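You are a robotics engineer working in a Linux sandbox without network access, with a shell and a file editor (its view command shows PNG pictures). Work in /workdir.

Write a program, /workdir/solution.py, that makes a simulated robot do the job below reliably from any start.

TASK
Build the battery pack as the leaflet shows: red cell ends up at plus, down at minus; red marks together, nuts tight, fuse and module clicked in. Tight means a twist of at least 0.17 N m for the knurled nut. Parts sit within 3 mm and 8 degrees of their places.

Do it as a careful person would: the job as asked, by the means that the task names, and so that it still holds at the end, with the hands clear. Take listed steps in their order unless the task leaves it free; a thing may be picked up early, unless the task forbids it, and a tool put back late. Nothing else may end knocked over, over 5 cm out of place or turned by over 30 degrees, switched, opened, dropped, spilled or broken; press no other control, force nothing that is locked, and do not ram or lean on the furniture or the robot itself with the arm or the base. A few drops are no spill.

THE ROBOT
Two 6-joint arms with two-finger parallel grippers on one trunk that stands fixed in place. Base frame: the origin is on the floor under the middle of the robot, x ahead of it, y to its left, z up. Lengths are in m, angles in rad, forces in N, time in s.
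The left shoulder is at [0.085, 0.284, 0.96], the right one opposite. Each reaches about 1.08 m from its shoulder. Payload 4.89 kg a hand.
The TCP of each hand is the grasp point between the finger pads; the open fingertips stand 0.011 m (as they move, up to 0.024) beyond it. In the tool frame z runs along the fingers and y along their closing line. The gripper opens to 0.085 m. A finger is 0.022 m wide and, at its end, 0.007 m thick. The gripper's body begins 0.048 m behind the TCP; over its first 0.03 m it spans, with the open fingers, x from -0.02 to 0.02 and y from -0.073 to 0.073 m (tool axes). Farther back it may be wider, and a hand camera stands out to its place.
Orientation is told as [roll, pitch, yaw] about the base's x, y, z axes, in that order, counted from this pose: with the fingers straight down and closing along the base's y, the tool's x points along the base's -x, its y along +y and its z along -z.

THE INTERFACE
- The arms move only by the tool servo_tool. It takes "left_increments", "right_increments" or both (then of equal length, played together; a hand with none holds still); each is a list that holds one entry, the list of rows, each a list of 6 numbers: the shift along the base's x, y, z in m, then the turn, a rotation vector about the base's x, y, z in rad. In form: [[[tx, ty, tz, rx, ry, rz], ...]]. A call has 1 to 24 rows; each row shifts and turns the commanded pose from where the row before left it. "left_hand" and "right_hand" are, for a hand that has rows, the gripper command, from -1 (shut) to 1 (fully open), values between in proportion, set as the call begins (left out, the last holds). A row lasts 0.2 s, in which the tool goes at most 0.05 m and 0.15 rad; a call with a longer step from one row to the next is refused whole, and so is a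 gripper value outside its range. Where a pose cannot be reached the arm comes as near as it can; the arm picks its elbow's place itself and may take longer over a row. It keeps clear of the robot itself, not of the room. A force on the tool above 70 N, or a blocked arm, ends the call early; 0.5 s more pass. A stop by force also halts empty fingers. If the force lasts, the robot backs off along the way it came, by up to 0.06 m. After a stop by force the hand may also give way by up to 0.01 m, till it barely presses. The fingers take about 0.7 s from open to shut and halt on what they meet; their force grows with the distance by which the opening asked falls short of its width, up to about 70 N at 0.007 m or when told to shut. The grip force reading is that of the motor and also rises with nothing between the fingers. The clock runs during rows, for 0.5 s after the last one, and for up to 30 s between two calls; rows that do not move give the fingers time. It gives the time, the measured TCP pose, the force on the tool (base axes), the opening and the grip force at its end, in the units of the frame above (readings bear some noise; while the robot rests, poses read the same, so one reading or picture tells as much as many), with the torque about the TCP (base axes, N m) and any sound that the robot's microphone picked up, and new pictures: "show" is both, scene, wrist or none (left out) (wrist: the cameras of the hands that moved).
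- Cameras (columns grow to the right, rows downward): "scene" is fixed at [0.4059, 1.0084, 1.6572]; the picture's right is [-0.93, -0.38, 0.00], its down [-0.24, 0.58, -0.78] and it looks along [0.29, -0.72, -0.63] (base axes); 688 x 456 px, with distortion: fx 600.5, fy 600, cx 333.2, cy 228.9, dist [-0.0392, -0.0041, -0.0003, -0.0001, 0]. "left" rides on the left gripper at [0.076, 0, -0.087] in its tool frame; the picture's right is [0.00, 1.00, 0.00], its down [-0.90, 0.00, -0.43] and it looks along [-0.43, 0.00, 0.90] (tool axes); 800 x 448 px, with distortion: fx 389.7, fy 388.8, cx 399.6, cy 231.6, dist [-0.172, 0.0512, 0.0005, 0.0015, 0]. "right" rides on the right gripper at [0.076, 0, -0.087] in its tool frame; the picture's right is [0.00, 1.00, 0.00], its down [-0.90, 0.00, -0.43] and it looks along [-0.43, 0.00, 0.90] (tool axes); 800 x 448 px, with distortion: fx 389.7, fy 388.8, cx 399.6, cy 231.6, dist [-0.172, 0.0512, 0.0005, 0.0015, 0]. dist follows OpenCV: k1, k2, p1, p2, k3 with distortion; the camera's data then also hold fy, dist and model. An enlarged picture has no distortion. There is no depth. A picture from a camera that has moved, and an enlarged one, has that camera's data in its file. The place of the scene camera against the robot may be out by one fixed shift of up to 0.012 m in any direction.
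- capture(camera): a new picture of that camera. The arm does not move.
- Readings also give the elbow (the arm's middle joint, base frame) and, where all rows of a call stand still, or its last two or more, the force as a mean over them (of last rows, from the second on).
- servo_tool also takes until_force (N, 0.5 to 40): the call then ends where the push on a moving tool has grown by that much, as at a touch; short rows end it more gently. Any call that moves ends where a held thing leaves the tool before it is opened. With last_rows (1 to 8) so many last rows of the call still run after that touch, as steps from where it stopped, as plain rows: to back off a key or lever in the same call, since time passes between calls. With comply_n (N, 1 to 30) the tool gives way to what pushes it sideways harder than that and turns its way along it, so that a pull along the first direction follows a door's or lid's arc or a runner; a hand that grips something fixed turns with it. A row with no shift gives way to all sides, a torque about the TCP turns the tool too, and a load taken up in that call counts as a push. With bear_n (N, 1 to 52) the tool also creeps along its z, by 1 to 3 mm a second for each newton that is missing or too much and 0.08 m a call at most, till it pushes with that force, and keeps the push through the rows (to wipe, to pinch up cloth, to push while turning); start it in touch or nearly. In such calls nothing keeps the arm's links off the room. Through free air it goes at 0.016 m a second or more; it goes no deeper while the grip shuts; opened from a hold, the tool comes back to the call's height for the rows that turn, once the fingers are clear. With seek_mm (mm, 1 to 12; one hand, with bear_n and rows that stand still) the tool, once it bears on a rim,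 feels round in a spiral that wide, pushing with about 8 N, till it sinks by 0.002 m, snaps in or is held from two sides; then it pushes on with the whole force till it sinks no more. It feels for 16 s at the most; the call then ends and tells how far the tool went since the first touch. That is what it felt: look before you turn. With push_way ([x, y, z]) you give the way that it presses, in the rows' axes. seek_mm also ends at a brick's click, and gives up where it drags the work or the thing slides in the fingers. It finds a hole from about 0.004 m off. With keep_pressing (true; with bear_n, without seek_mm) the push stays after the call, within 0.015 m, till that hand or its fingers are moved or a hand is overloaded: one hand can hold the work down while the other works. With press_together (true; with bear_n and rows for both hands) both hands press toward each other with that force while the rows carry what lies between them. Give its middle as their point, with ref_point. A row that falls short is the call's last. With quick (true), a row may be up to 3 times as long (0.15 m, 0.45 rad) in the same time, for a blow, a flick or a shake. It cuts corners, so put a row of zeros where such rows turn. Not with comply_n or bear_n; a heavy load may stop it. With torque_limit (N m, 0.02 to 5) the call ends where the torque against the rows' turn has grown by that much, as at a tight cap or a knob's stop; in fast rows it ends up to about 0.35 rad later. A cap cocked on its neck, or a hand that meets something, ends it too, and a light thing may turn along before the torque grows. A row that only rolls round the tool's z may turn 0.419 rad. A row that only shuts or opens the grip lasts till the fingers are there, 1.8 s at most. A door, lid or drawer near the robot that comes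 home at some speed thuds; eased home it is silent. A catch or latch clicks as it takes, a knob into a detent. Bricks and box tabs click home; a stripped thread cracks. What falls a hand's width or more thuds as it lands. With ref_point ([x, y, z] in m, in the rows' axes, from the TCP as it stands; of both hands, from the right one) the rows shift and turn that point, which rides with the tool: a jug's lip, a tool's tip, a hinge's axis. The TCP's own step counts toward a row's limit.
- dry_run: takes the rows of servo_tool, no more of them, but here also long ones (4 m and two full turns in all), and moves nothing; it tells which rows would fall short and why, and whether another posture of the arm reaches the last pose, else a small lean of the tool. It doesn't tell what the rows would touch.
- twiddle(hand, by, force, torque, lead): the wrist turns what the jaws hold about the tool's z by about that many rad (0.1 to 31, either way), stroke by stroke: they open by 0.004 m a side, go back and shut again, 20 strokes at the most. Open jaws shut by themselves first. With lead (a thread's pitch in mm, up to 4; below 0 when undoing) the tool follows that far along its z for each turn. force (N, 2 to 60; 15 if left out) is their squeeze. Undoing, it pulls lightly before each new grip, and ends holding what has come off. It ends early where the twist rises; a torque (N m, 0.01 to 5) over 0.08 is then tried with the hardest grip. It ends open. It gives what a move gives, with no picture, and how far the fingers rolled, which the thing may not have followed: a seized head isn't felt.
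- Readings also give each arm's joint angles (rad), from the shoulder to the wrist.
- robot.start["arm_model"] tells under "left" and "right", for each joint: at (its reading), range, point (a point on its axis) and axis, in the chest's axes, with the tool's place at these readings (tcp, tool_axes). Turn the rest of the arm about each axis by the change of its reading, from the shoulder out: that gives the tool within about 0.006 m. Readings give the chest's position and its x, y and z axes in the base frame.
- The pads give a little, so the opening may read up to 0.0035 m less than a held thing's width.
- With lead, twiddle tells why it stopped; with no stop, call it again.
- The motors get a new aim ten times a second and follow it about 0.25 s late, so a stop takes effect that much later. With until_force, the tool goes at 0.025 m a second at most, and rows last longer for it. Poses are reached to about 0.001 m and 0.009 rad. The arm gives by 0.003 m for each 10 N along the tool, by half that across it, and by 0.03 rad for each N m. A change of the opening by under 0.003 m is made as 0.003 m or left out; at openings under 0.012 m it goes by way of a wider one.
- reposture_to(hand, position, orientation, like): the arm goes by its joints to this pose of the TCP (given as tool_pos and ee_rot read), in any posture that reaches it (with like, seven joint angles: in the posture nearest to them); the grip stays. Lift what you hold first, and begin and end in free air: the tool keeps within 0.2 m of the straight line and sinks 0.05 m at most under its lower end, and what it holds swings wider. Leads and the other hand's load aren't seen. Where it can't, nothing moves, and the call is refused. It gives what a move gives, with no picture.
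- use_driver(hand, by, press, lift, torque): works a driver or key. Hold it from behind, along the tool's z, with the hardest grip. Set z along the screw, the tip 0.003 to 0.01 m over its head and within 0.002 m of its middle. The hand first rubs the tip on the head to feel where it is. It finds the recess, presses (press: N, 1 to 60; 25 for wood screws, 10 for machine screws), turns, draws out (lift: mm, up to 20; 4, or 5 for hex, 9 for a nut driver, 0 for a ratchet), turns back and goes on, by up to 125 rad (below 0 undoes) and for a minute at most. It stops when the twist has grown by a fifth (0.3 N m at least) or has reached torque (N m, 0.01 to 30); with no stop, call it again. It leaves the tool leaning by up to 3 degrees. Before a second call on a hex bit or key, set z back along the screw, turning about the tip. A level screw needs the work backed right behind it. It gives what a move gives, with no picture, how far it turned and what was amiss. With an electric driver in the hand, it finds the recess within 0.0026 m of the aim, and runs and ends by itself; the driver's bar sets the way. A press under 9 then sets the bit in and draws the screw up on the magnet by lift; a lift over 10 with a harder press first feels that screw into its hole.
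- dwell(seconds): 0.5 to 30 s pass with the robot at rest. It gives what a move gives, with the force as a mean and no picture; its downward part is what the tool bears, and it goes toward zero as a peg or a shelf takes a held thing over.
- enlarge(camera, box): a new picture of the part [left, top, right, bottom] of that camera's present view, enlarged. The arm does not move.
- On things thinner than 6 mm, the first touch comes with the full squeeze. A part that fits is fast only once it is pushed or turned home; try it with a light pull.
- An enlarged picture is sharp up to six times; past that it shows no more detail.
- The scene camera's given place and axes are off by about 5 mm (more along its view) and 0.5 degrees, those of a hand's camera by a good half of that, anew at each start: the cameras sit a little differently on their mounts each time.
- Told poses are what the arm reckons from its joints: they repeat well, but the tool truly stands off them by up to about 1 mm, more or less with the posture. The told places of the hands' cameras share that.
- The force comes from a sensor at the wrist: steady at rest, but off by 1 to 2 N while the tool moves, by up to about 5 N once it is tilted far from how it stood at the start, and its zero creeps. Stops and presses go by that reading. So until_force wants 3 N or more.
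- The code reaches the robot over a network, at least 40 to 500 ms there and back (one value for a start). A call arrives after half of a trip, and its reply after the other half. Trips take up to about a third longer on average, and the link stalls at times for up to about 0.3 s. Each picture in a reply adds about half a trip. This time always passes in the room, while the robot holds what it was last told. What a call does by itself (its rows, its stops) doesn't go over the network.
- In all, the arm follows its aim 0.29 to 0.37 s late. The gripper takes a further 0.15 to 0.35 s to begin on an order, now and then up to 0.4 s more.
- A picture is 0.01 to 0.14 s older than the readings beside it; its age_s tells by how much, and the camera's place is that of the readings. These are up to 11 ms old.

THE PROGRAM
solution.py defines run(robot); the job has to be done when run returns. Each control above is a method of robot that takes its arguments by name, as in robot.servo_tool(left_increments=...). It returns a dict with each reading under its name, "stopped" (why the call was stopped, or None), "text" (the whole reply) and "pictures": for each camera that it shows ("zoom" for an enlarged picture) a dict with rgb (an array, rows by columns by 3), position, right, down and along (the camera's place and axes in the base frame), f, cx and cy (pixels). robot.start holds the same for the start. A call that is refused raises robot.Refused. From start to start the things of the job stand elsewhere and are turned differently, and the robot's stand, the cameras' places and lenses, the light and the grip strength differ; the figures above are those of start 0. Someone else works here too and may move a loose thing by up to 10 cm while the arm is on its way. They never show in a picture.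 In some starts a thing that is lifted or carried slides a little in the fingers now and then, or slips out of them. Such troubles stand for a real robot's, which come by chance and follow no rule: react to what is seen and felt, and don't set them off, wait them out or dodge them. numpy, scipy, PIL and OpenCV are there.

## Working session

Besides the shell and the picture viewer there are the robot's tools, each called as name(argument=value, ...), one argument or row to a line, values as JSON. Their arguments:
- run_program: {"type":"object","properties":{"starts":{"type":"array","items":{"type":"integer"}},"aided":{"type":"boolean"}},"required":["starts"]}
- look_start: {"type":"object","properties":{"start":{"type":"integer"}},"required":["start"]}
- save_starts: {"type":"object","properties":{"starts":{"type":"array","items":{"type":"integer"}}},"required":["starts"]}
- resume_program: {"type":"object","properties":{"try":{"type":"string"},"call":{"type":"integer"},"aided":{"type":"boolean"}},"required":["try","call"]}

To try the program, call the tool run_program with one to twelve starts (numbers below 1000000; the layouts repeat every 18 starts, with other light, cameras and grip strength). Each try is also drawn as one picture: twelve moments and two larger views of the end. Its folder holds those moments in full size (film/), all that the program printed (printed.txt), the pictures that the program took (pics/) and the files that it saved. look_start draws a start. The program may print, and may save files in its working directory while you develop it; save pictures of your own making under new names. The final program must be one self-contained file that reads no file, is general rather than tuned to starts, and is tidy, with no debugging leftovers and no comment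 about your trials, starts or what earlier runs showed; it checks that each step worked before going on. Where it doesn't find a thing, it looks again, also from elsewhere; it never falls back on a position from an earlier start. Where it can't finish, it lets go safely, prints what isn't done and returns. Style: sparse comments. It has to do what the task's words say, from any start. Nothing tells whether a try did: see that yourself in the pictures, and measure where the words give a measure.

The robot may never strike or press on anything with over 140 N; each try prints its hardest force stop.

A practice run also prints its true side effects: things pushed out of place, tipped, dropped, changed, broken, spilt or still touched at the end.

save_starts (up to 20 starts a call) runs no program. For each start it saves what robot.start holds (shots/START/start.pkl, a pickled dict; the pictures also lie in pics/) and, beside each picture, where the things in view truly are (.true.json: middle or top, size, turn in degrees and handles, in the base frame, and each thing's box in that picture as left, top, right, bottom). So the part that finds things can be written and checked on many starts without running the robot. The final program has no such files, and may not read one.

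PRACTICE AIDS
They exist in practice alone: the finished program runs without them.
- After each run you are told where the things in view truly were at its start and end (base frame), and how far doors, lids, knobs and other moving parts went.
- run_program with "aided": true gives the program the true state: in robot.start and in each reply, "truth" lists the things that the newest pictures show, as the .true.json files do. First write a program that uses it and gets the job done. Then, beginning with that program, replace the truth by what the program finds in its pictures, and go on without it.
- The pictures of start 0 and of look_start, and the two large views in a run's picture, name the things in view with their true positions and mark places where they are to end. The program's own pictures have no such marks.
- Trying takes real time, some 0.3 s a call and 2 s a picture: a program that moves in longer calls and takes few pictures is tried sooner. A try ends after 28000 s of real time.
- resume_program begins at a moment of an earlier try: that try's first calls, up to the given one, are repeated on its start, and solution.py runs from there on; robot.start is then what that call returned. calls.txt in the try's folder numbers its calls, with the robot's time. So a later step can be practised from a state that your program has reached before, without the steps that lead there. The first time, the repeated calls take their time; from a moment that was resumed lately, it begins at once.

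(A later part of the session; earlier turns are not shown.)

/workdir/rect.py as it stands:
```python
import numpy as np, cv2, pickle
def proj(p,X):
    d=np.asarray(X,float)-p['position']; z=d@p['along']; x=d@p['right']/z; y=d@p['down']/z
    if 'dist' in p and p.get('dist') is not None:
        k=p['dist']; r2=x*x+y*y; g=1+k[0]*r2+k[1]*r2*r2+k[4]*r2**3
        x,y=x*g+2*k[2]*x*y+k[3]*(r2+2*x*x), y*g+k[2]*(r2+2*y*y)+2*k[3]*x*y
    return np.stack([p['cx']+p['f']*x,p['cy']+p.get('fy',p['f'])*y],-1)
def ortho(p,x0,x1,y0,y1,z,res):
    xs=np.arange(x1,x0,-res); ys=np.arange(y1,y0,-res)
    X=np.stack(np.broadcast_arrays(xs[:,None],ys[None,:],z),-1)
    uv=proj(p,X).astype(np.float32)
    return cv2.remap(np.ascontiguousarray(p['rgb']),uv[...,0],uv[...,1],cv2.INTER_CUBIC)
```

```bash
cd /workdir; cat > kin.py <<'EOF'
import numpy as np
from scipy.spatial.transform import Rotation as Rot
Z=np.array([0,0,1.])
A2,A3,D4,D5,D6=0.425,0.392,0.134,0.1,0.242
LO=np.array([-2.967,-1.658,0.035,-1.152,-2.967,-3.054]); HI=np.array([2.967,1.955,2.862,4.765,2.967,3.054])
def base(h): return np.array([0.06,0.42 if h=='left' else -0.42,0.96])
def ik(h,p,R):
    s=1 if h=='left' else -1
    t=R[:,2]; W=p-D6*t-base(h); rho=np.hypot(W[0],W[1])
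    phi=np.arctan2(W[1],W[0])+s*np.arcsin(D4/rho)
    u=np.array([np.cos(phi),np.sin(phi),0]); n=np.array([-u[1],u[0],0])
    de=np.arcsin(np.clip(s*(t@n),-1,1)); psi=np.arctan2(-t@u,-t[2])
    e3=np.cos(psi)*u-np.sin(psi)*Z
    V=W-D5*e3; r,z=V@u,V[2]; L=np.hypot(r,z)
    c=(L*L-A2*A2-A3*A3)/(2*A2*A3)
    q4=np.arccos(np.clip(c,-1,1)); q2=np.arctan2(r,z)-np.arctan2(A3*np.sin(q4),A2+A3*np.cos(q4))
    ax=-s*t; x0=-e3; x=R[:,0]
    q7=np.arctan2(np.cross(x0,x)@ax,x0@x)
    return np.array([-s*phi,q2,q4,q2+q4-psi,de+np.pi/2,q7]),A2+A3-L
def fk(h,q):
    s=1 if h=='left' else -1
    phi=-s*q[0]; u=np.array([np.cos(phi),np.sin(phi),0]); n=np.array([-u[1],u[0],0])
    psi=q[1]+q[2]-q[3]; de=q[4]-np.pi/2
    E=base(h)+A2*(np.sin(q[1])*u+np.cos(q[1])*Z); V=E+A3*(np.sin(q[1]+q[2])*u+np.cos(q[1]+q[2])*Z)
    e3=np.cos(psi)*u-np.sin(psi)*Z; t0=-np.sin(psi)*u-np.cos(psi)*Z
    t=np.cos(de)*t0+s*np.sin(de)*n
    W=V-s*D4*n+D5*e3
    x=Rot.from_rotvec(-s*t*q[5]).apply(-e3)
    return W+D6*t,np.stack([x,np.cross(t,x),t],1)
def tool(yaw,lean=0.):
    return Rot.from_euler('z',yaw).as_matrix()@Rot.from_euler('y',-lean).as_matrix()@np.diag([-1.,1,-1])
EOF
python3 -c "
from kin import *
np.set_printoptions(precision=3,suppress=True)
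R=Rot.from_euler('xyz',[0.0, -0.443, -0.005]).as_matrix()@np.diag([-1.,1,-1])
q,m=ik('right',np.array([0.8493, 0.0298, 1.0299]),R); print(q,m,fk('right',q)[0])
print(ik('left',np.array([0.4997, 0.4504, 1.0497]),tool(0)))
def tab(name,h,p,sgn):
    print(name,h,p,[round(ik(h,np.array(p),tool(sgn*np.pi/2,np.radians(l)))[1]*1000) for l in (0,10,20,30,45,60,75)])
tab('guard1 pick','right',[0.961,-0.095,0.815],1)
tab('guard1 pick end','right',[0.961,-0.13,0.815],1)
tab('guard1 pick end up','right',[0.961,-0.13,0.84],1)
tab('guard2 pick','right',[0.961,-0.225,0.815],1)
tab('guard2 pick end','right',[0.961,-0.26,0.815],1)
tab('guard far slot','right',[0.91,0.045,0.89],1)
tab('guard far slot','left',[0.91,0.08,0.89],-1)
tab('guard near slot','right',[0.83,0.045,0.89],1)
tab('spacer','right',[0.87,0.06,0.87],1)
tab('plate','right',[0.87,0.06,0.87],1)
tab('cell','left',[0.89,0.0425,0.87],-1)
tab('cell','left',[0.79,-0.158,0.87],-1)
tab('cell','right',[0.89,0.0925,0.87],1)
tab('nut','left',[0.87,0.011,0.86],-1)
tab('nut','right',[0.87,0.011,0.86],1)
tab('nut','left',[0.77,-0.189,0.86],-1)
tab('nut','left',[0.77,-0.139,0.86],-1)
tab('guard1 pick .911','right',[0.911,-0.095,0.815],1)
tab('guard far slot','right',[0.86,0.045,0.89],1)
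tab('sleeve','left',[0.921,0.356,0.77],-1)
"

```

```text
[0.417 0.875 0.756 2.04  1.747 0.385] 0.05763293332220043 [0.849 0.03  1.03 ]
(array([-0.378, -0.146,  1.945,  1.799,  1.571, -0.378]), np.float64(0.3561833979623487))
guard1 pick right [0.961, -0.095, 0.815] [-37, -23, -10, 1, 12, 18, 17]
guard1 pick end right [0.961, -0.13, 0.815] [-26, -13, -2, 8, 18, 22, 18]
guard1 pick end up right [0.961, -0.13, 0.84] [-29, -16, -4, 5, 16, 22, 19]
guard2 pick right [0.961, -0.225, 0.815] [-1, 8, 15, 20, 24, 22, 6]
guard2 pick end right [0.961, -0.26, 0.815] [6, 13, 18, 22, 24, 19, -1]
guard far slot right [0.91, 0.045, 0.89] [-60, -39, -19, -1, 22, 36, 37]
guard far slot left [0.91, 0.08, 0.89] [-7, 9, 24, 38, 55, 66, 70]
guard near slot right [0.83, 0.045, 0.89] [9, 32, 53, 73, 97, 113, 113]
spacer right [0.87, 0.06, 0.87] [-29, -7, 14, 33, 56, 70, 67]
plate right [0.87, 0.06, 0.87] [-29, -7, 14, 33, 56, 70, 67]
cell left [0.89, 0.0425, 0.87] [1, 19, 35, 50, 68, 80, 85]
cell left [0.79, -0.158, 0.87] [-18, 9, 34, 57, 85, 99, 85]
cell right [0.89, 0.0925, 0.87] [-62, -40, -18, 1, 25, 38, 32]
nut left [0.87, 0.011, 0.86] [7, 26, 45, 61, 80, 93, 95]
nut right [0.87, 0.011, 0.86] [-3, 17, 36, 53, 74, 86, 87]
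nut left [0.77, -0.189, 0.86] [-21, 8, 34, 58, 86, 99, 81]
nut left [0.77, -0.139, 0.86] [11, 38, 63, 86, 113, 126, 112]
guard1 pick .911 right [0.911, -0.095, 0.815] [10, 25, 38, 50, 62, 68, 67]
guard far slot right [0.86, 0.045, 0.89] [-17, 5, 26, 45, 69, 84, 85]
sleeve left [0.921, 0.356, 0.77] [62, 64, 65, 63, 56, 42, 10]
```

```bash
cd /workdir; cat > dev.py <<'EOF'
import numpy as np, os, pickle
from scipy.spatial.transform import Rotation as Rot
from kin import *
from rect import proj
R0=np.diag([-1.,1,-1])
np.set_printoptions(precision=4,suppress=True,linewidth=200)
class D:
    def __init__(s,robot): s.robot=robot; s.r=robot.start
    def pose(s,h):
        r=s.r; return np.array(r[h+'_tool_pos']), Rot.from_euler('xyz',r[h+'_ee_rot']).as_matrix()@R0
    def q(s,h): return np.delete(np.array(s.r[h+'_joint angles']),2)
    def send(s,h,rows,**kw):
        for i in range(0,len(rows),24):
            s.r=s.robot.servo_tool(**{h+'_increments':[[[float(x) for x in r] for r in rows[i:i+24]]]},**kw)
            if s.r['stopped']: print('STOPPED',s.r['stopped']); break
    def line(s,h,p,R=None,still=1,step=0.045,**kw):
        p0,Ra=s.pose(h); R=Ra if R is None else R
        d=np.array(p)-p0; w=Rot.from_matrix(R@Ra.T).as_rotvec()
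        n=int(max(1,np.ceil(np.linalg.norm(d)/step),np.ceil(np.linalg.norm(w)/0.14)))
        s.send(h,[list(d/n)+list(w/n)]*n+[[0]*6]*still,**kw); s.rep(h,p,R)
    def rep(s,h,p,R):
        p1,R1=s.pose(h); print(h,'t',s.r['t'],p1,'err mm',(p1-p)*1000,'rot',Rot.from_matrix(R1@R.T).as_rotvec(),'F',s.r[h+'_force'],'w',s.r[h+'_gripper_width'],s.r['stopped'])
    def joint(s,h,p,R,still=1,**kw):
        q0=s.q(h); q1,m=ik(h,np.array(p,float),R); assert m>0,m
        for n in range(1,200):
            P=[s.pose(h)]+[fk(h,q0+(q1-q0)*(i+1)/n) for i in range(n)]
            rows=[np.r_[b[0]-a[0],Rot.from_matrix(b[1]@a[1].T).as_rotvec()] for a,b in zip(P,P[1:])]
            if max(np.linalg.norm(r[:3]) for r in rows)<0.047 and max(np.linalg.norm(r[3:]) for r in rows)<0.14: break
        s.send(h,rows+[[0]*6]*still,**kw); s.rep(h,p,R)
    def grip(s,h,w,n=1):
        s.send(h,[[0]*6]*n,**{h+'_hand':float(np.clip(w/0.085*2-1,-1,1))}); print('grip',w,s.r[h+'_gripper_width'],s.r[h+'_grasp_force'],s.r['t'])
    def cap(s,h): return s.robot.capture(camera=h)['pictures'][h]
    def zoom_at(s,cam,pic,X,half):
        u,v=proj(pic,X)
        H,W=pic['rgb'].shape[:2]
        hw=half; hh=half*H/W
        u=np.clip(u,hw,W-hw); v=np.clip(v,hh,H-hh)
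        return s.robot.enlarge(camera=cam,box=[int(u-hw),int(v-hh),int(u+hw),int(v+hh)])['pictures']['zoom']
EOF
cat > solution.py <<'EOF'
import sys; sys.path.insert(0,'/workdir')
from dev import *
def run(robot):
    d=D(robot)
    out=[]
    d.joint('right',[0.66,-0.06,1.0],tool(0))
    # left camera looks along -y, horizontally
    R=tool(-np.pi/2,np.radians(64.5))
    cam=np.array([0.63,0.30,1.08])
    d.joint('left',cam-R@[0.076,0,-0.087],R)
    def shot():
        out.append((robot.enlarge(camera='left',box=[150,70,650,350])['pictures']['zoom'],d.pose('right'),d.r['right_gripper_width']))
    shot()
    d.grip('right',0.0); shot()
    d.joint('right',[0.63,-0.06,1.0],tool(np.pi/2)); shot()
    d.grip('right',0.02); shot()
    d.grip('right',0.04); shot()
    d.grip('right',0.085); shot()
    d.joint('right',[0.63,-0.06,1.0],tool(-np.pi/2)); shot()
    pickle.dump(out,open('out.pkl','wb'))
    for w in (0.03,0.028,0.02,0.012,0.008,0.005,0.003,0.008,0.0,0.006): d.grip('right',w)
EOF
```

```text
(no output)
```

run_program(
  starts=[1],
)

```text
start 1: the program ran to its end; ended at 42 s after 25 calls; force stops 0; side effects: none; picture: runs/004_start1/film.png
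truly, at the start (base frame, m): battery cell middle [0.65, 0.29, 0.785], turned -115.0 degrees; battery cell middle [0.65, 0.235, 0.785], turned -90.0 degrees; battery cell middle [0.65, 0.18, 0.785], turned -65.0 degrees; battery cell middle [0.661, 0.101, 0.785], turned 94.0 degrees; battery cell middle [0.69, 0.318, 0.785], turned 18.0 degrees; battery cell middle [0.742, 0.233, 0.785], turned 113.0 degrees; battery cell middle [0.698, 0.154, 0.785], turned 18.0 degrees; battery cell middle [0.701, 0.052, 0.785], turned -103.0 degrees; nylon sleeve middle [0.718, 0.104, 0.763], turned -92.0 degrees; side guard middle [0.861, -0.195, 0.788], turned -90.0 degrees; nylon sleeve middle [0.613, 0.311, 0.763], turned 61.0 degrees; side guard middle [0.861, -0.325, 0.788], turned -90.0 degrees; cell spacer middle [0.785, -0.26, 0.768], turned -90.0 degrees; contact plate middle [0.668, -0.26, 0.768], turned -90.0 degrees; knurled nut middle [0.659, 0.051, 0.756], turned -125.0 degrees; knurled nut middle [0.607, 0.226, 0.756], turned 121.0 degrees
truly, at the end (base frame, m): battery cell middle [0.65, 0.29, 0.785], turned -115.0 degrees; battery cell middle [0.65, 0.235, 0.785], turned -90.0 degrees; battery cell middle [0.65, 0.18, 0.785], turned -65.0 degrees; battery cell middle [0.661, 0.101, 0.785], turned 94.0 degrees; battery cell middle [0.69, 0.318, 0.785], turned 18.0 degrees; battery cell middle [0.742, 0.233, 0.785], turned 113.0 degrees; battery cell middle [0.698, 0.154, 0.785], turned 18.0 degrees; battery cell middle [0.701, 0.052, 0.785], turned -103.0 degrees; nylon sleeve middle [0.718, 0.104, 0.763], turned -92.0 degrees; side guard middle [0.861, -0.195, 0.788], turned -90.0 degrees; nylon sleeve middle [0.613, 0.311, 0.763], turned 61.0 degrees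; side guard middle [0.861, -0.325, 0.788], turned -90.0 degrees; cell spacer middle [0.785, -0.26, 0.768], turned -90.0 degrees; contact plate middle [0.668, -0.26, 0.768], turned -90.0 degrees; knurled nut middle [0.659, 0.051, 0.756], turned -125.0 degrees; knurled nut middle [0.607, 0.226, 0.756], turned 121.0 degrees
right t 1.9 [ 0.6597 -0.0598  0.9998] err mm [-0.3  0.2 -0.2] rot [-0.002  0.    -0.002] F [-0.3, -0.2, -0.1] w 0.0851 None
left t 6.2 [0.6305 0.1887 1.1106] err mm [ 0.5    -0.0562 -0.542 ] rot [ 0.0017  0.0009 -0.    ] F [-0.9, 0.0, 0.4] w 0.0851 None
grip 0.0 0.0 51.2 8.4
right t 12.3 [ 0.631  -0.0598  1.0006] err mm [1.  0.2 0.6] rot [0.002  0.     0.0022] F [0.5, 0.0, -0.2] w 0.0 None
grip 0.02 0.0199 0.1 14.4
grip 0.04 0.0399 0.1 16.4
grip 0.085 0.0851 0.1 18.5
right t 24.6 [ 0.6308 -0.0594  0.9996] err mm [ 0.8  0.6 -0.4] rot [ 0.     -0.002   0.0038] F [0.1, -0.4, -0.1] w 0.0851 None
grip 0.03 0.0301 0.1 26.9
grip 0.028 0.0273 0.0 28.6
grip 0.02 0.0199 0.1 30.1
grip 0.012 0.0119 0.1 31.6
grip 0.008 0.0084 0.0 33.1
grip 0.005 0.0053 0.1 34.9
grip 0.003 0.0024 0.1 36.7
grip 0.008 0.0073 0.0 38.2
grip 0.0 0.0 49.2 39.7
grip 0.006 0.0059 0.1 41.6
```

```bash
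cd /workdir; python3 -c "
from dev import *
import cv2
from PIL import Image
out=pickle.load(open('runs/004_start1/out.pkl','rb'))
ims=[]
for k,(pic,(p,R),w) in enumerate(out):
    a=R[:,0] if k<2 else R[:,1]
    res=0.0005
    U=np.arange(-0.125,0.125,res); V=np.arange(-0.19,0.04,res)
    X=p+U[None,:,None]*a+V[:,None,None]*R[:,2]
    uv=proj(pic,X).astype(np.float32)
    o=cv2.remap(np.ascontiguousarray(pic['rgb']),uv[...,0],uv[...,1],cv2.INTER_CUBIC)
    o=(255*(o/255.)**0.55).astype(np.uint8)
    for u in np.arange(-0.12,0.121,0.02):
        for v in np.arange(-0.18,0.041,0.02):
            cv2.circle(o,(int(round((u+0.125)/res)),int(round((v+0.19)/res))),3 if abs(u)<1e-6 and abs(v)<1e-6 else 1,(255,0,0),-1)
    ims.append(o)
ims.append(ims[0]*0)
Image.fromarray(np.vstack([np.hstack(ims[:4]),np.hstack(ims[4:])])).save('pics/a.png')
"
```

```text
(no output)
```

View /workdir/pics/a.png

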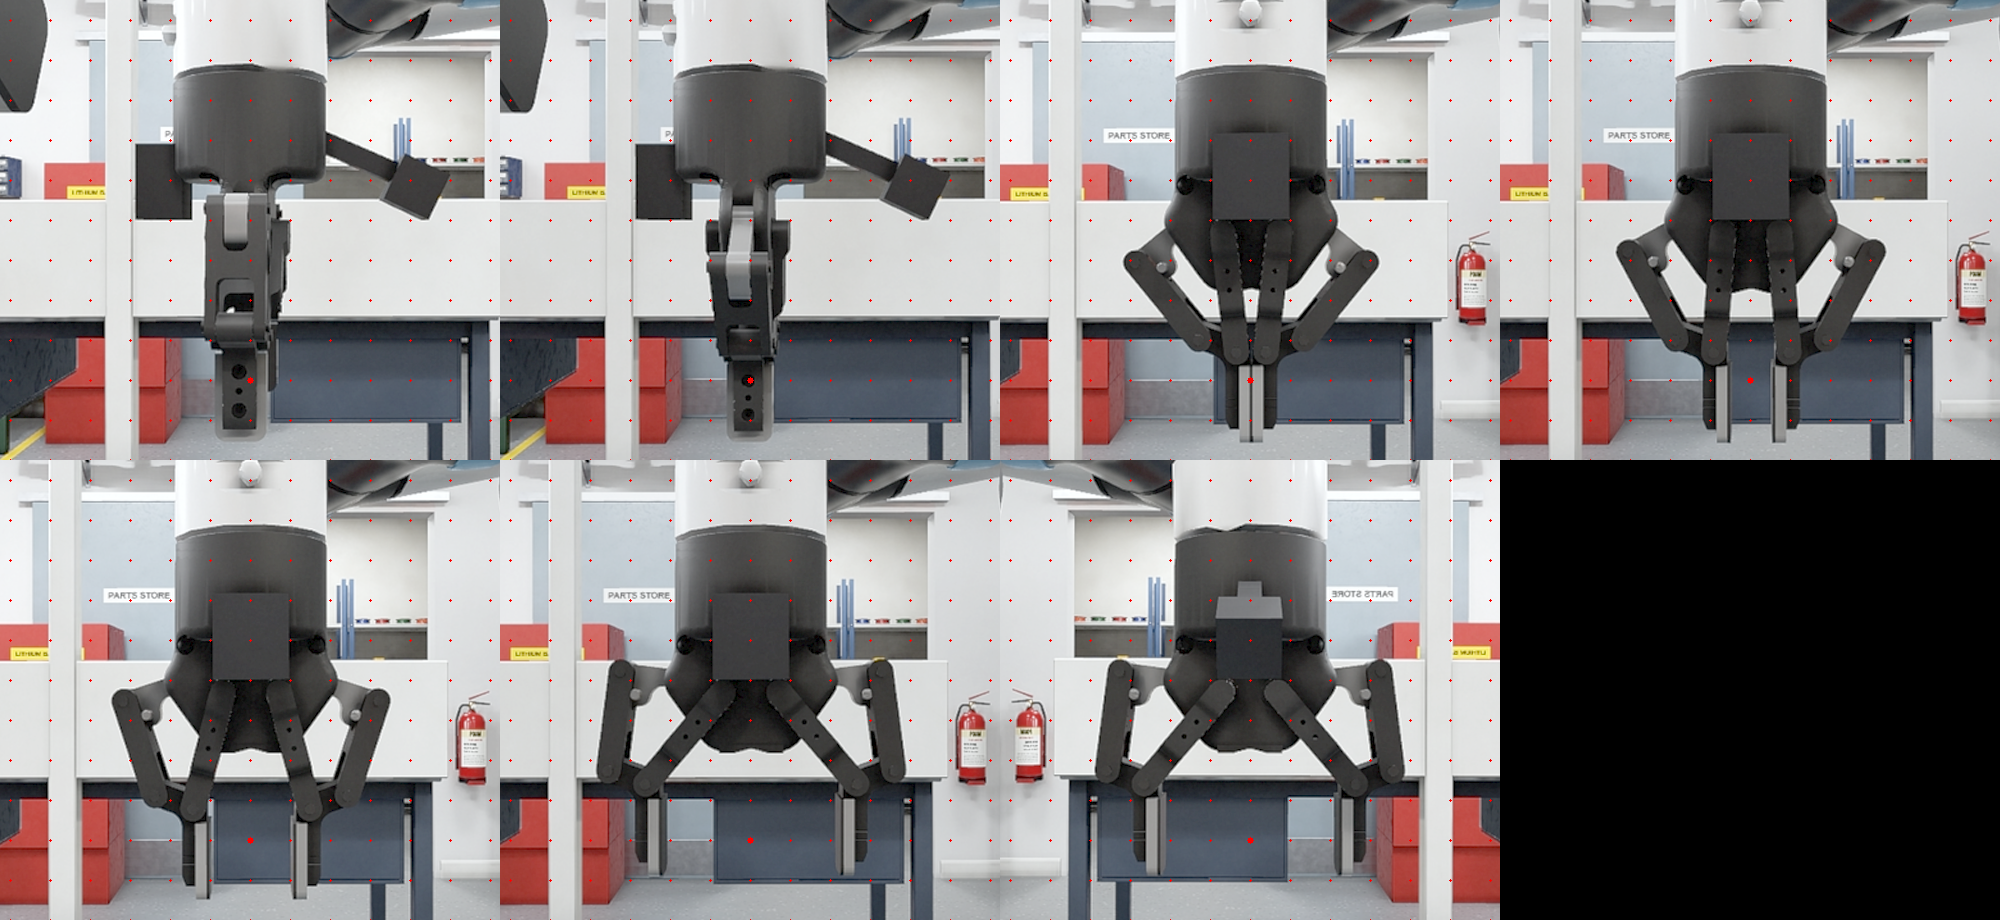

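```bash
cd /workdir
cat > solution.py <<'EOF'
import sys; sys.path.insert(0,'/workdir')
from dev import *
def run(robot):
    d=D(robot)
    out={}
    def look(name,h,X,yaw,lean,dist,size,off=0.2):
        R=tool(np.radians(yaw),np.radians(lean))
        ray=R@np.array([-np.sin(0.444-off),0,np.cos(0.444-off)])
        p=np.array(X)-dist*ray-R@[0.076,0,-0.087]
        if ik(h,p,R)[1]<0.005 or p[2]<0.87: print('skip',name,yaw,lean,p); return
        d.joint(h,p,R,still=2)
        half=390*size/dist/2; v=231-390*np.tan(off)
        z=robot.enlarge(camera=h,box=[int(400-half),int(max(0,v-half*.56)),int(400+half),int(max(0,v-half*.56)+half*1.12)])['pictures']['zoom']
        out.setdefault(name,[]).append((h,z,d.pose(h)))
    H=[0.77,-0.02,0.79]
    d.joint('left',[0.5,0.45,1.05],tool(0))
    for yaw,lean in ((0,0),(90,0),(-90,0),(-160,0),(0,35),(70,35)): look('holder','right',H,yaw,lean,0.24,0.25 if yaw in (0,-160) else 0.34)
    for yaw,lean in ((0,0),(90,0),(0,35)): look('plate','right',[0.668,-0.26,0.77],yaw,lean,0.24,0.22 if yaw==0 else 0.33)
    for yaw,lean in ((0,0),(90,0),(0,35)): look('spacer','right',[0.785,-0.26,0.77],yaw,lean,0.24,0.22 if yaw==0 else 0.33)
    for yaw,lean in ((0,20),(60,20)): look('guard','right',[0.861,-0.195,0.785],yaw,lean,0.24,0.2)
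    for yaw,lean in ((0,0),(90,0),(-90,0),(0,30)): look('module','right',[0.67,-0.01,0.76],yaw,lean,0.22,0.2)
    d.joint('right',[0.55,-0.3,1.05],tool(0))
    for yaw,lean in ((0,0),(90,0),(-90,0),(160,0)): look('holder','left',H,yaw,lean,0.24,0.25 if yaw in (0,160) else 0.34)
    for yaw,lean in ((0,0),(90,0),(-90,0),(160,0),(-90,30)): look('fuse','left',[0.755,0.28,0.76],yaw,lean,0.22,0.16)
    for yaw,lean in ((0,0),(90,0),(0,35)): look('nut','left',[0.61,0.265,0.76],yaw,lean,0.22,0.16 if yaw==0 else 0.22)
    pickle.dump(out,open('out.pkl','wb'))
    # touch the mat with shut fingers
    for h,xy in (('left',[0.85,0.25]),):
        d.joint(h,xy+[0.9],tool(0)); d.grip(h,0.0)
        d.line(h,xy+[0.79]); d.line(h,xy+[0.765],step=0.002,still=0,until_force=4); print(d.r['text'])
        d.r=robot.dwell(seconds=0.5); print(d.r[h+'_tool_pos'],d.r[h+'_force'])
        for i in range(3):
            d.send(h,[[0,0,-0.001,0,0,0]]+[[0]*6]*2); print(d.r[h+'_tool_pos'],d.r[h+'_force'])
        for i in range(2):
            d.send(h,[[0]*6]*2); print(d.r[h+'_tool_pos'],d.r[h+'_force'])
        for i in range(6):
            d.send(h,[[0,0,0.001,0,0,0]]+[[0]*6]*2); print(d.r[h+'_tool_pos'],d.r[h+'_force'])
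        d.line(h,xy+[0.9])
EOF
```

```text
(no output)
```

run_program(
  starts=[1],
)

```text
start 1: the program ran to its end; ended at 179 s after 86 calls; force stops 0; side effects: none; picture: runs/005_start1/film.png
truly, at the start (base frame, m): battery cell middle [0.65, 0.29, 0.785], turned -115.0 degrees; battery cell middle [0.65, 0.235, 0.785], turned -90.0 degrees; battery cell middle [0.65, 0.18, 0.785], turned -65.0 degrees; battery cell middle [0.661, 0.101, 0.785], turned 94.0 degrees; battery cell middle [0.69, 0.318, 0.785], turned 18.0 degrees; battery cell middle [0.742, 0.233, 0.785], turned 113.0 degrees; battery cell middle [0.698, 0.154, 0.785], turned 18.0 degrees; battery cell middle [0.701, 0.052, 0.785], turned -103.0 degrees; nylon sleeve middle [0.718, 0.104, 0.763], turned -92.0 degrees; side guard middle [0.861, -0.195, 0.788], turned -90.0 degrees; nylon sleeve middle [0.613, 0.311, 0.763], turned 61.0 degrees; side guard middle [0.861, -0.325, 0.788], turned -90.0 degrees; cell spacer middle [0.785, -0.26, 0.768], turned -90.0 degrees; contact plate middle [0.668, -0.26, 0.768], turned -90.0 degrees; knurled nut middle [0.659, 0.051, 0.756], turned -125.0 degrees; knurled nut middle [0.607, 0.226, 0.756], turned 121.0 degrees
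truly, at the end (base frame, m): battery cell middle [0.65, 0.29, 0.785], turned -115.0 degrees; battery cell middle [0.65, 0.235, 0.785], turned -90.0 degrees; battery cell middle [0.65, 0.18, 0.785], turned -65.0 degrees; battery cell middle [0.661, 0.101, 0.785], turned 94.0 degrees; battery cell middle [0.69, 0.318, 0.785], turned 18.0 degrees; battery cell middle [0.742, 0.233, 0.785], turned 113.0 degrees; battery cell middle [0.698, 0.154, 0.785], turned 17.0 degrees; battery cell middle [0.701, 0.052, 0.785], turned -103.0 degrees; nylon sleeve middle [0.718, 0.104, 0.763], turned -92.0 degrees; side guard middle [0.86, -0.195, 0.788], turned -90.0 degrees; nylon sleeve middle [0.613, 0.311, 0.763], turned 61.0 degrees; side guard middle [0.86, -0.325, 0.788], turned -90.0 degrees; cell spacer middle [0.785, -0.26, 0.768], turned -90.0 degrees; contact plate middle [0.668, -0.26, 0.768], turned -90.0 degrees; knurled nut middle [0.659, 0.051, 0.756], turned -125.0 degrees; knurled nut middle [0.607, 0.226, 0.756], turned 121.0 degrees
 [-0.1, 0.6, 0.2] w 0.0851 None
left t 145.1 [0.6101 0.2881 0.8866] err mm [0.1    0.2489 0.1165] rot [ 0.001   0.002  -0.0048] F [0.0, -0.1, 0.6] w 0.0851 None
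left t 149.4 [0.556  0.2651 0.8764] err mm [-0.1706  0.1    -0.316 ] rot [-0.0008 -0.0011  0.0044] F [1.0, 0.9, -2.1] w 0.0851 None
left t 153.1 [0.8499 0.2498 0.8996] err mm [-0.1 -0.2 -0.4] rot [-0.005 -0.003 -0.   ] F [-0.3, 0.4, -0.2] w 0.0851 None
grip 0.0 0.0 51.5 154.9
left t 156.6 [0.8499 0.2505 0.7901] err mm [-0.1  0.5  0.1] rot [0. 0. 0.] F [0.2, 0.3, 0.4] w 0.0 None
STOPPED stopped in row 11 (left hand): the force on the tool changed by as much as was asked; the commanded pose now lies on the row's line, as far along as the tool got
left t 159.6 [0.8501 0.2504 0.774 ] err mm [0.1 0.4 9. ] rot [0.001 0.    0.   ] F [0.1, -0.1, 1.4] w 0.0 stopped in row 11 (left hand): the force on the tool changed by as much as was asked; the commanded pose now lies on the row's line, as far along as the tool got
t: 159.6
left_tool_pos: [0.8501, 0.2504, 0.774]
left_ee_rot: [-0.004, -0.003, 0.0]
left_force: [0.1, -0.1, 1.4]
left_torque: [0.0, 0.01, 0.02]
left_gripper_width: 0.0
left_grasp_force: 51.1
left_joint angles: [0.044, 0.969, 0.0, 1.093, 2.065, 1.567, 0.044]
left_elbow: [0.4099, 0.3981, 1.201]
right_tool_pos: [0.5499, -0.2999, 1.0497]
right_ee_rot: [0.004, -0.004, 0.002]
right_force: [-0.2, 0.2, -0.2]
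right_torque: [-0.03, -0.02, 0.0]
right_gripper_width: 0.0851
right_grasp_force: 0.2
right_joint angles: [-0.03, 0.01, 0.0, 1.801, 1.815, 1.567, -0.031]
right_elbow: [0.0649, -0.413, 1.3851]
left joints allow a turn about the tool's z of: [2.967, -2.967]
chest position: [0.0001, -0.0001, 0.96]
chest axes: [[1.0, 0.0, 0.0], [0.0, 1.0, 0.0], [0.0, 0.0, 1.0]]
stopped in row 11 (left hand): the force on the tool changed by as much as was asked; the commanded pose now lies on the row's line, as far along as the tool got
[0.85, 0.2503, 0.774] [-0.2, -0.1, 0.9]
[0.8501, 0.2503, 0.774] [-0.2, -0.1, 3.0]
[0.8501, 0.2503, 0.774] [-0.9, 0.0, 5.0]
[0.8501, 0.2503, 0.774] [-1.2, 0.0, 6.8]
[0.8501, 0.2503, 0.774] [-1.5, 0.2, 7.2]
[0.8501, 0.2503, 0.774] [-1.4, 0.3, 6.9]
[0.8501, 0.2503, 0.774] [-1.0, 0.2, 5.3]
[0.8501, 0.2503, 0.774] [-0.3, 0.2, 3.4]
[0.85, 0.2503, 0.774] [0.2, -0.1, 0.6]
[0.8503, 0.2503, 0.7751] [-0.5, -0.2, 0.2]
[0.85, 0.2505, 0.7761] [-0.3, 0.0, -0.3]
[0.85, 0.2503, 0.7772] [-0.3, 0.1, 0.3]
left t 178.6 [0.8502 0.2502 0.8997] err mm [ 0.2  0.2 -0.3] rot [0. 0. 0.] F [-0.1, 0.5, 0.2] w 0.0 None
```

```bash
cd /workdir
python3 -c "
from dev import *
import cv2
from PIL import Image
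out=pickle.load(open('runs/005_start1/out.pkl','rb'))
print({k:len(v) for k,v in out.items()})
sel=[('holder',4),('plate',2),('spacer',2),('guard',-1),('module',-1),('fuse',-1),('nut',-1),('fuse',0)]
ims=[out[a][b][1]['rgb'][::-1,::-1][:446,:798] for a,b in sel]
ims=[cv2.resize(i,(720,402)) for i in ims]
Image.fromarray(np.vstack([np.hstack(ims[i:i+2]) for i in range(0,8,2)])).save('pics/a.png')
"
```

```text
{'holder': 10, 'plate': 3, 'spacer': 3, 'guard': 2, 'module': 4, 'fuse': 5, 'nut': 3}
```

View /workdir/pics/a.png

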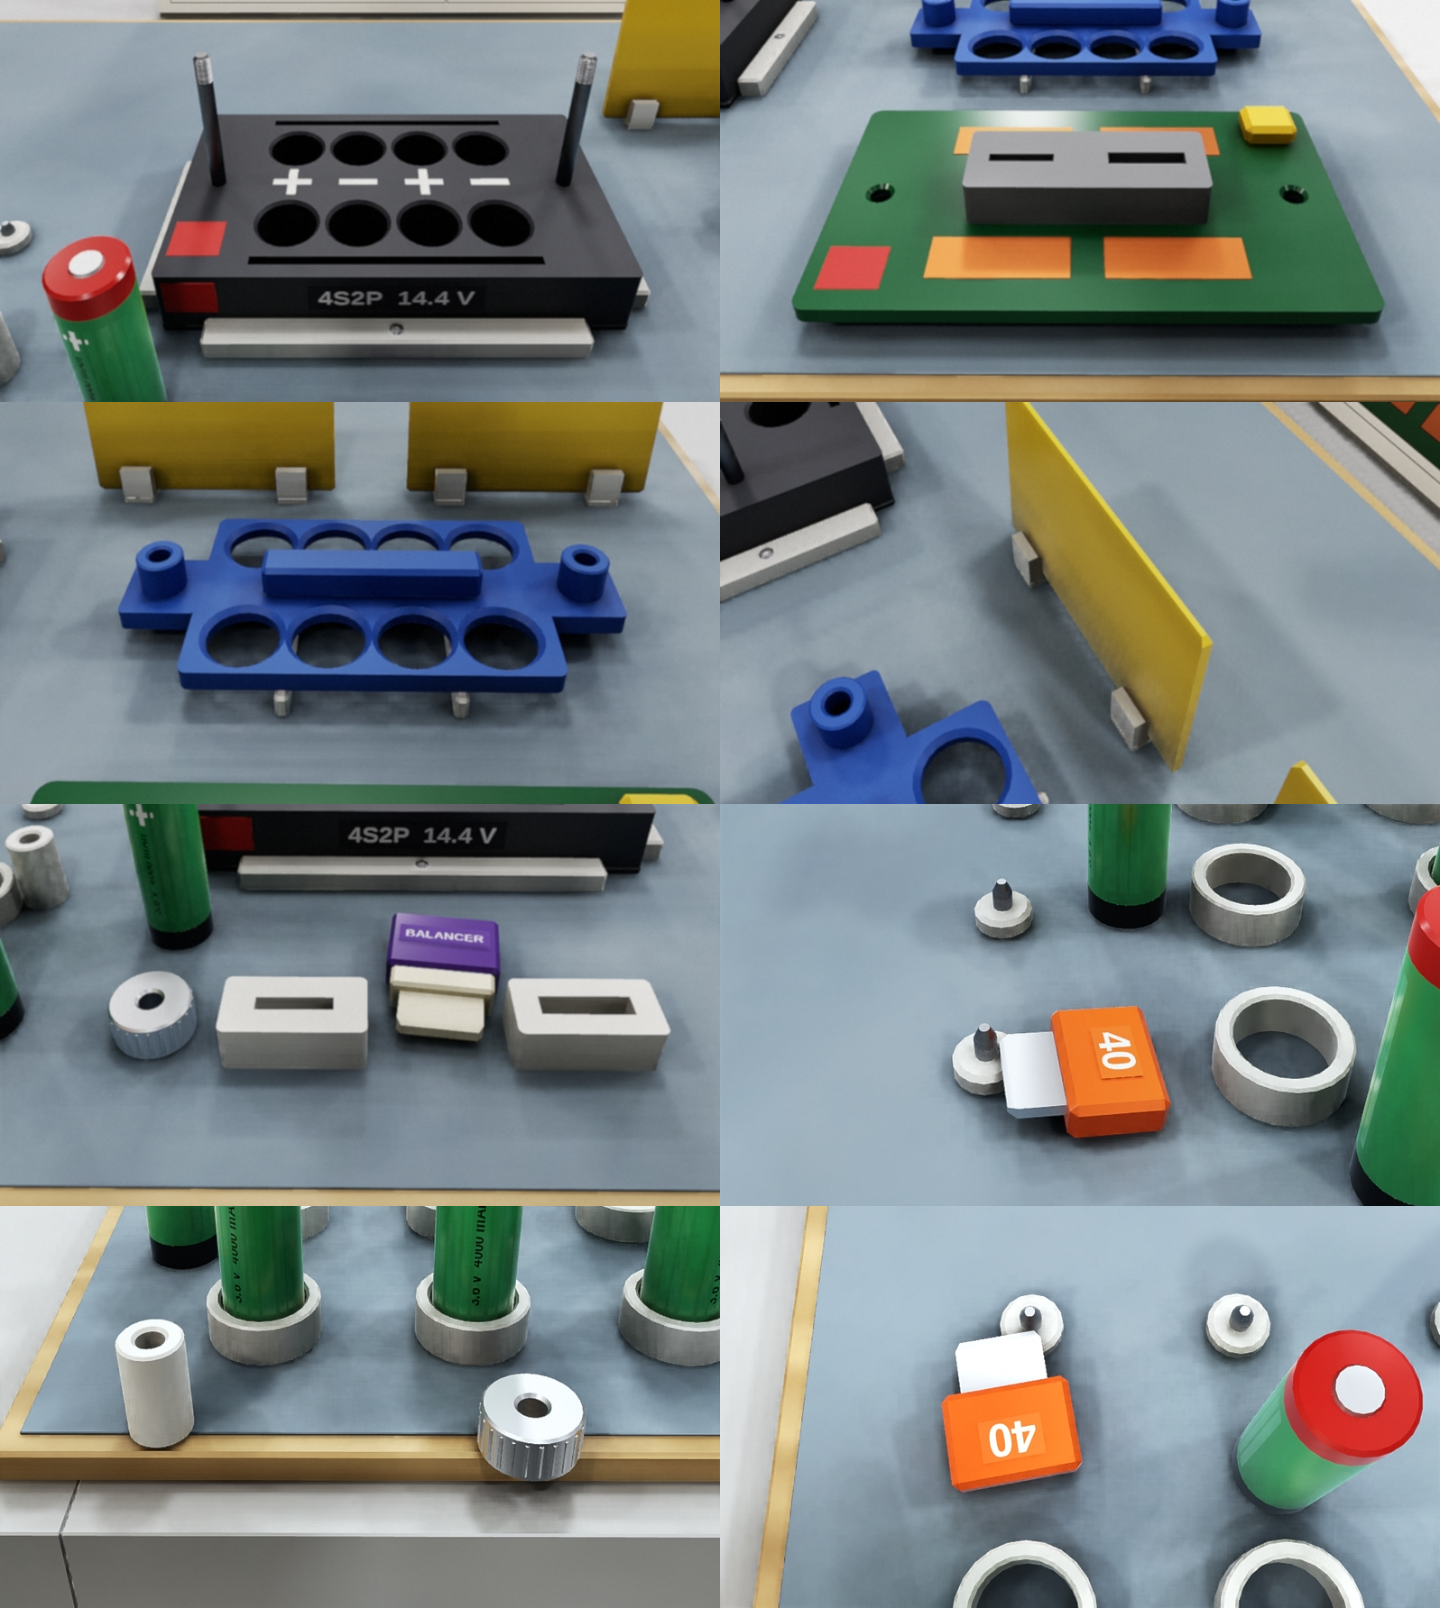

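```bash
cd /workdir; cat > bp.py <<'EOF'
import json,numpy as np
np.set_printoptions(precision=1,suppress=True,linewidth=200)
def bp(f,pts,z,c,off=(0,0)):
    p=json.load(open(f'runs/003_start0/pics/{f}.json')); o=[]
    for u,v in pts:
        u=799-(u-off[0]); v=447-(v-off[1])
        r=np.array(p['along'])+np.array(p['right'])*(u-p['cx'])/p['f']+np.array(p['down'])*(v-p['cy'])/p['f']
        X=np.array(p['position'])+r*(z-p['position'][2])/r[2]; o.append((X[:2]-c)*1000)
    return ' '.join(str(x) for x in o)
H=[0.82,0.03]
for n,pts,z in (('corners',[(192,56),(698,58),(745,343),(160,340)],.778),('pockets',[(322,124),(404,124),(488,125),(572,125),(314,258),(402,259),(492,260),(582,261),(272,258),(356,258)],.778),
  ('plus',[(317,187),(292,183),(343,192),(312,164),(322,210)],.778),('slots',[(289,71),(602,80),(270,312),(629,325)],.778),('red',[(175,255),(237,256),(233,310),(168,309)],.778),('stud',[(221,190),(674,192)],.778),('tips',[(176,90),(740,92)],.838),
  ('rails',[(224,362),(669,397),(142,323),(155,324),(172,110),(751,328),(740,328),(712,110)],.76)):
    print(n,bp('013_zoom',pts,z,H))
P=[0.718,-0.21]
for n,pts,z in (('corners',[(962,535),(1466,541),(1515,838),(909,832)],.764),('pads',[(1064,564),(1197,566),(1229,567),(1362,568),(1047,737),(1194,738),(1042,793),(1382,797)],.764),('red',[(939,748),(1003,749),(998,807),(930,806)],.764),
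  ('holes',[(984,669),(1440,674),(967,669),(1001,669)],.764),('block',[(1080,607),(1347,611),(1353,703),(1075,701)],.778),('slots',[(1101,647),(1174,659),(1237,646),(1326,664)],.778),('yellow',[(1396,545),(1456,590)],.771)):
    print(n,bp('023_zoom',pts,z,P,(800,448)))
for n,pts,z in (('stand',[(55,525),(261,527),(265,625),(44,623),(89,558),(221,590)],.764),('module',[(299,606),(433,519),(503,604),(369,694),(379,701),(508,615),(525,641),(397,730)],.764),('blade',[(418,737),(518,658),(553,705),(455,785)],.759)):
    print(n,bp('019_zoom',pts,z,H,(0,448)))
for n,pts,z in (('rails',[(202,979),(171,1192),(344,980),(333,1193)],.758),):
    print(n,bp('026_zoom',pts,z,H,(0,896)))
for n,pts,z in (('spacer',[(275,1007),(598,1031),(614,1245),(249,1226),(188,1066),(181,1144),(677,1100),(681,1175),(318,1045),(394,1052),(551,1065),(308,1178),(558,1195),(269,1178),(347,1178)],.764),('rib',[(331,1087),(547,1100),(549,1122),(328,1108),(218,1091),(654,1121),(196,1091),(240,1091)],.776)):
    print(n,bp('026_zoom',pts,z,[0.819,-0.269],(0,896)))
for n,pts,z in (('fuse',[(1168,1152),(1265,1081),(1318,1141),(1220,1212)],.76),('blade',[(1240,1214),(1304,1163),(1336,1207),(1270,1256)],.756),('pegs',[(1049,1070),(1018,1070),(1298,1071),(825,1071)],.754)):
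    print(n,bp('031_zoom',pts,z,H,(800,896)))
EOF
python3 bp.py
```

```text
corners [57.1 66.5] [ 56.4 -96.3] [-36.  -95.9] [-35.3  65.6]
pockets [32.3 23.6] [32.3 -1.8] [ 32.  -27.8] [ 32.  -53.8] [-11.4  24.1] [-11.7  -1.3] [-12.  -27.2] [-12.3 -53. ] [-11.4  36.2] [-11.4  12. ]
plus [11.  24.2] [12.3 31.8] [ 9.3 16.4] [18.6 26. ] [ 3.5 22.4]
slots [51.5 34.9] [ 48.1 -64.7] [-27.4  35.7] [-31.  -64.5]
red [-10.5  64.3] [-10.8  46.4] [-26.8  46.2] [-26.5  64.5]
stud [10.  52.9] [  9.4 -82.4]
tips [ 9.4 52.1] [  8.9 -81. ]
rails [-37.4  51.1] [-47.4 -78.4] [-25.7  76.7] [-26.   72.8] [47.2 76.1] [ -27.1 -105.5] [ -27.1 -102.3] [  47.3 -105.2]
corners [46.2 76. ] [ 44.9 -85.9] [-46.6 -85.1] [-45.7  76.8]
pads [35.8 42.4] [35.3  0.5] [35.  -9.6] [ 34.9 -51.5] [-19.7  42.5] [-19.8   0.9] [-35.3  42.3] [-36.  -50.6]
red [-23.   72.4] [-23.2  54.5] [-39.1  53.9] [-38.9  72.3]
holes [ 0.6 62.9] [ -0.3 -71.3] [ 0.5 67.9] [ 0.6 57.9]
block [14.3 33.6] [ 13.5 -42.5] [-13.8 -41.9] [-13.6  32.9]
slots [ 2.1 26.9] [-1.4  6.5] [  2.6 -11. ] [ -2.6 -35.4]
yellow [ 39.3 -61. ] [ 23.8 -77.3]
stand [-103.5  -34.3] [-103.9  -74.5] [-124.   -75.9] [-123.6  -34.4] [-110.4  -41.6] [-117.   -67.3]
module [-120.2  -82.2] [-102.1 -108. ] [-119.8 -120.6] [-137.2  -95.2] [-138.5  -97. ] [-122.  -121.5] [-127.1 -124.3] [-143.9 -100.2]
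blade [-143.9 -104.3] [-128.8 -123.6] [-137.9 -129.5] [-152.6 -110.7]
rails [  53.9 -219.4] [ -23.4 -219. ] [  53.7 -270.8] [ -23.5 -270.1]
spacer [40.5 51.2] [ 31.7 -59.6] [-39.1 -56.1] [-33.9  53.2] [18.2 78.4] [-8.5 77.1] [  6.9 -82.4] [-17.8 -79.6] [26.1 35.5] [23.6  9.9] [ 19.1 -42.4] [-19.2  36.3] [-24.2 -40.8] [-19.3  48.4] [-19.2  24.2]
rib [ 6.3 29.3] [  2.3 -37.4] [ -4.8 -37.4] [-0.6 29.9] [ 4.8 64.2] [ -4.3 -69.4] [ 4.8 71. ] [ 4.9 57.4]
fuse [-19.8 175.1] [ -2.8 152.1] [-17.2 141.3] [-33.4 164.2]
blade [-32.8 159.3] [-21.1 144. ] [-31.2 137.8] [-42.1 153.3]
pegs [  2.2 201.9] [  2.1 209.2] [  2. 143.] [  1.8 254.8]
```

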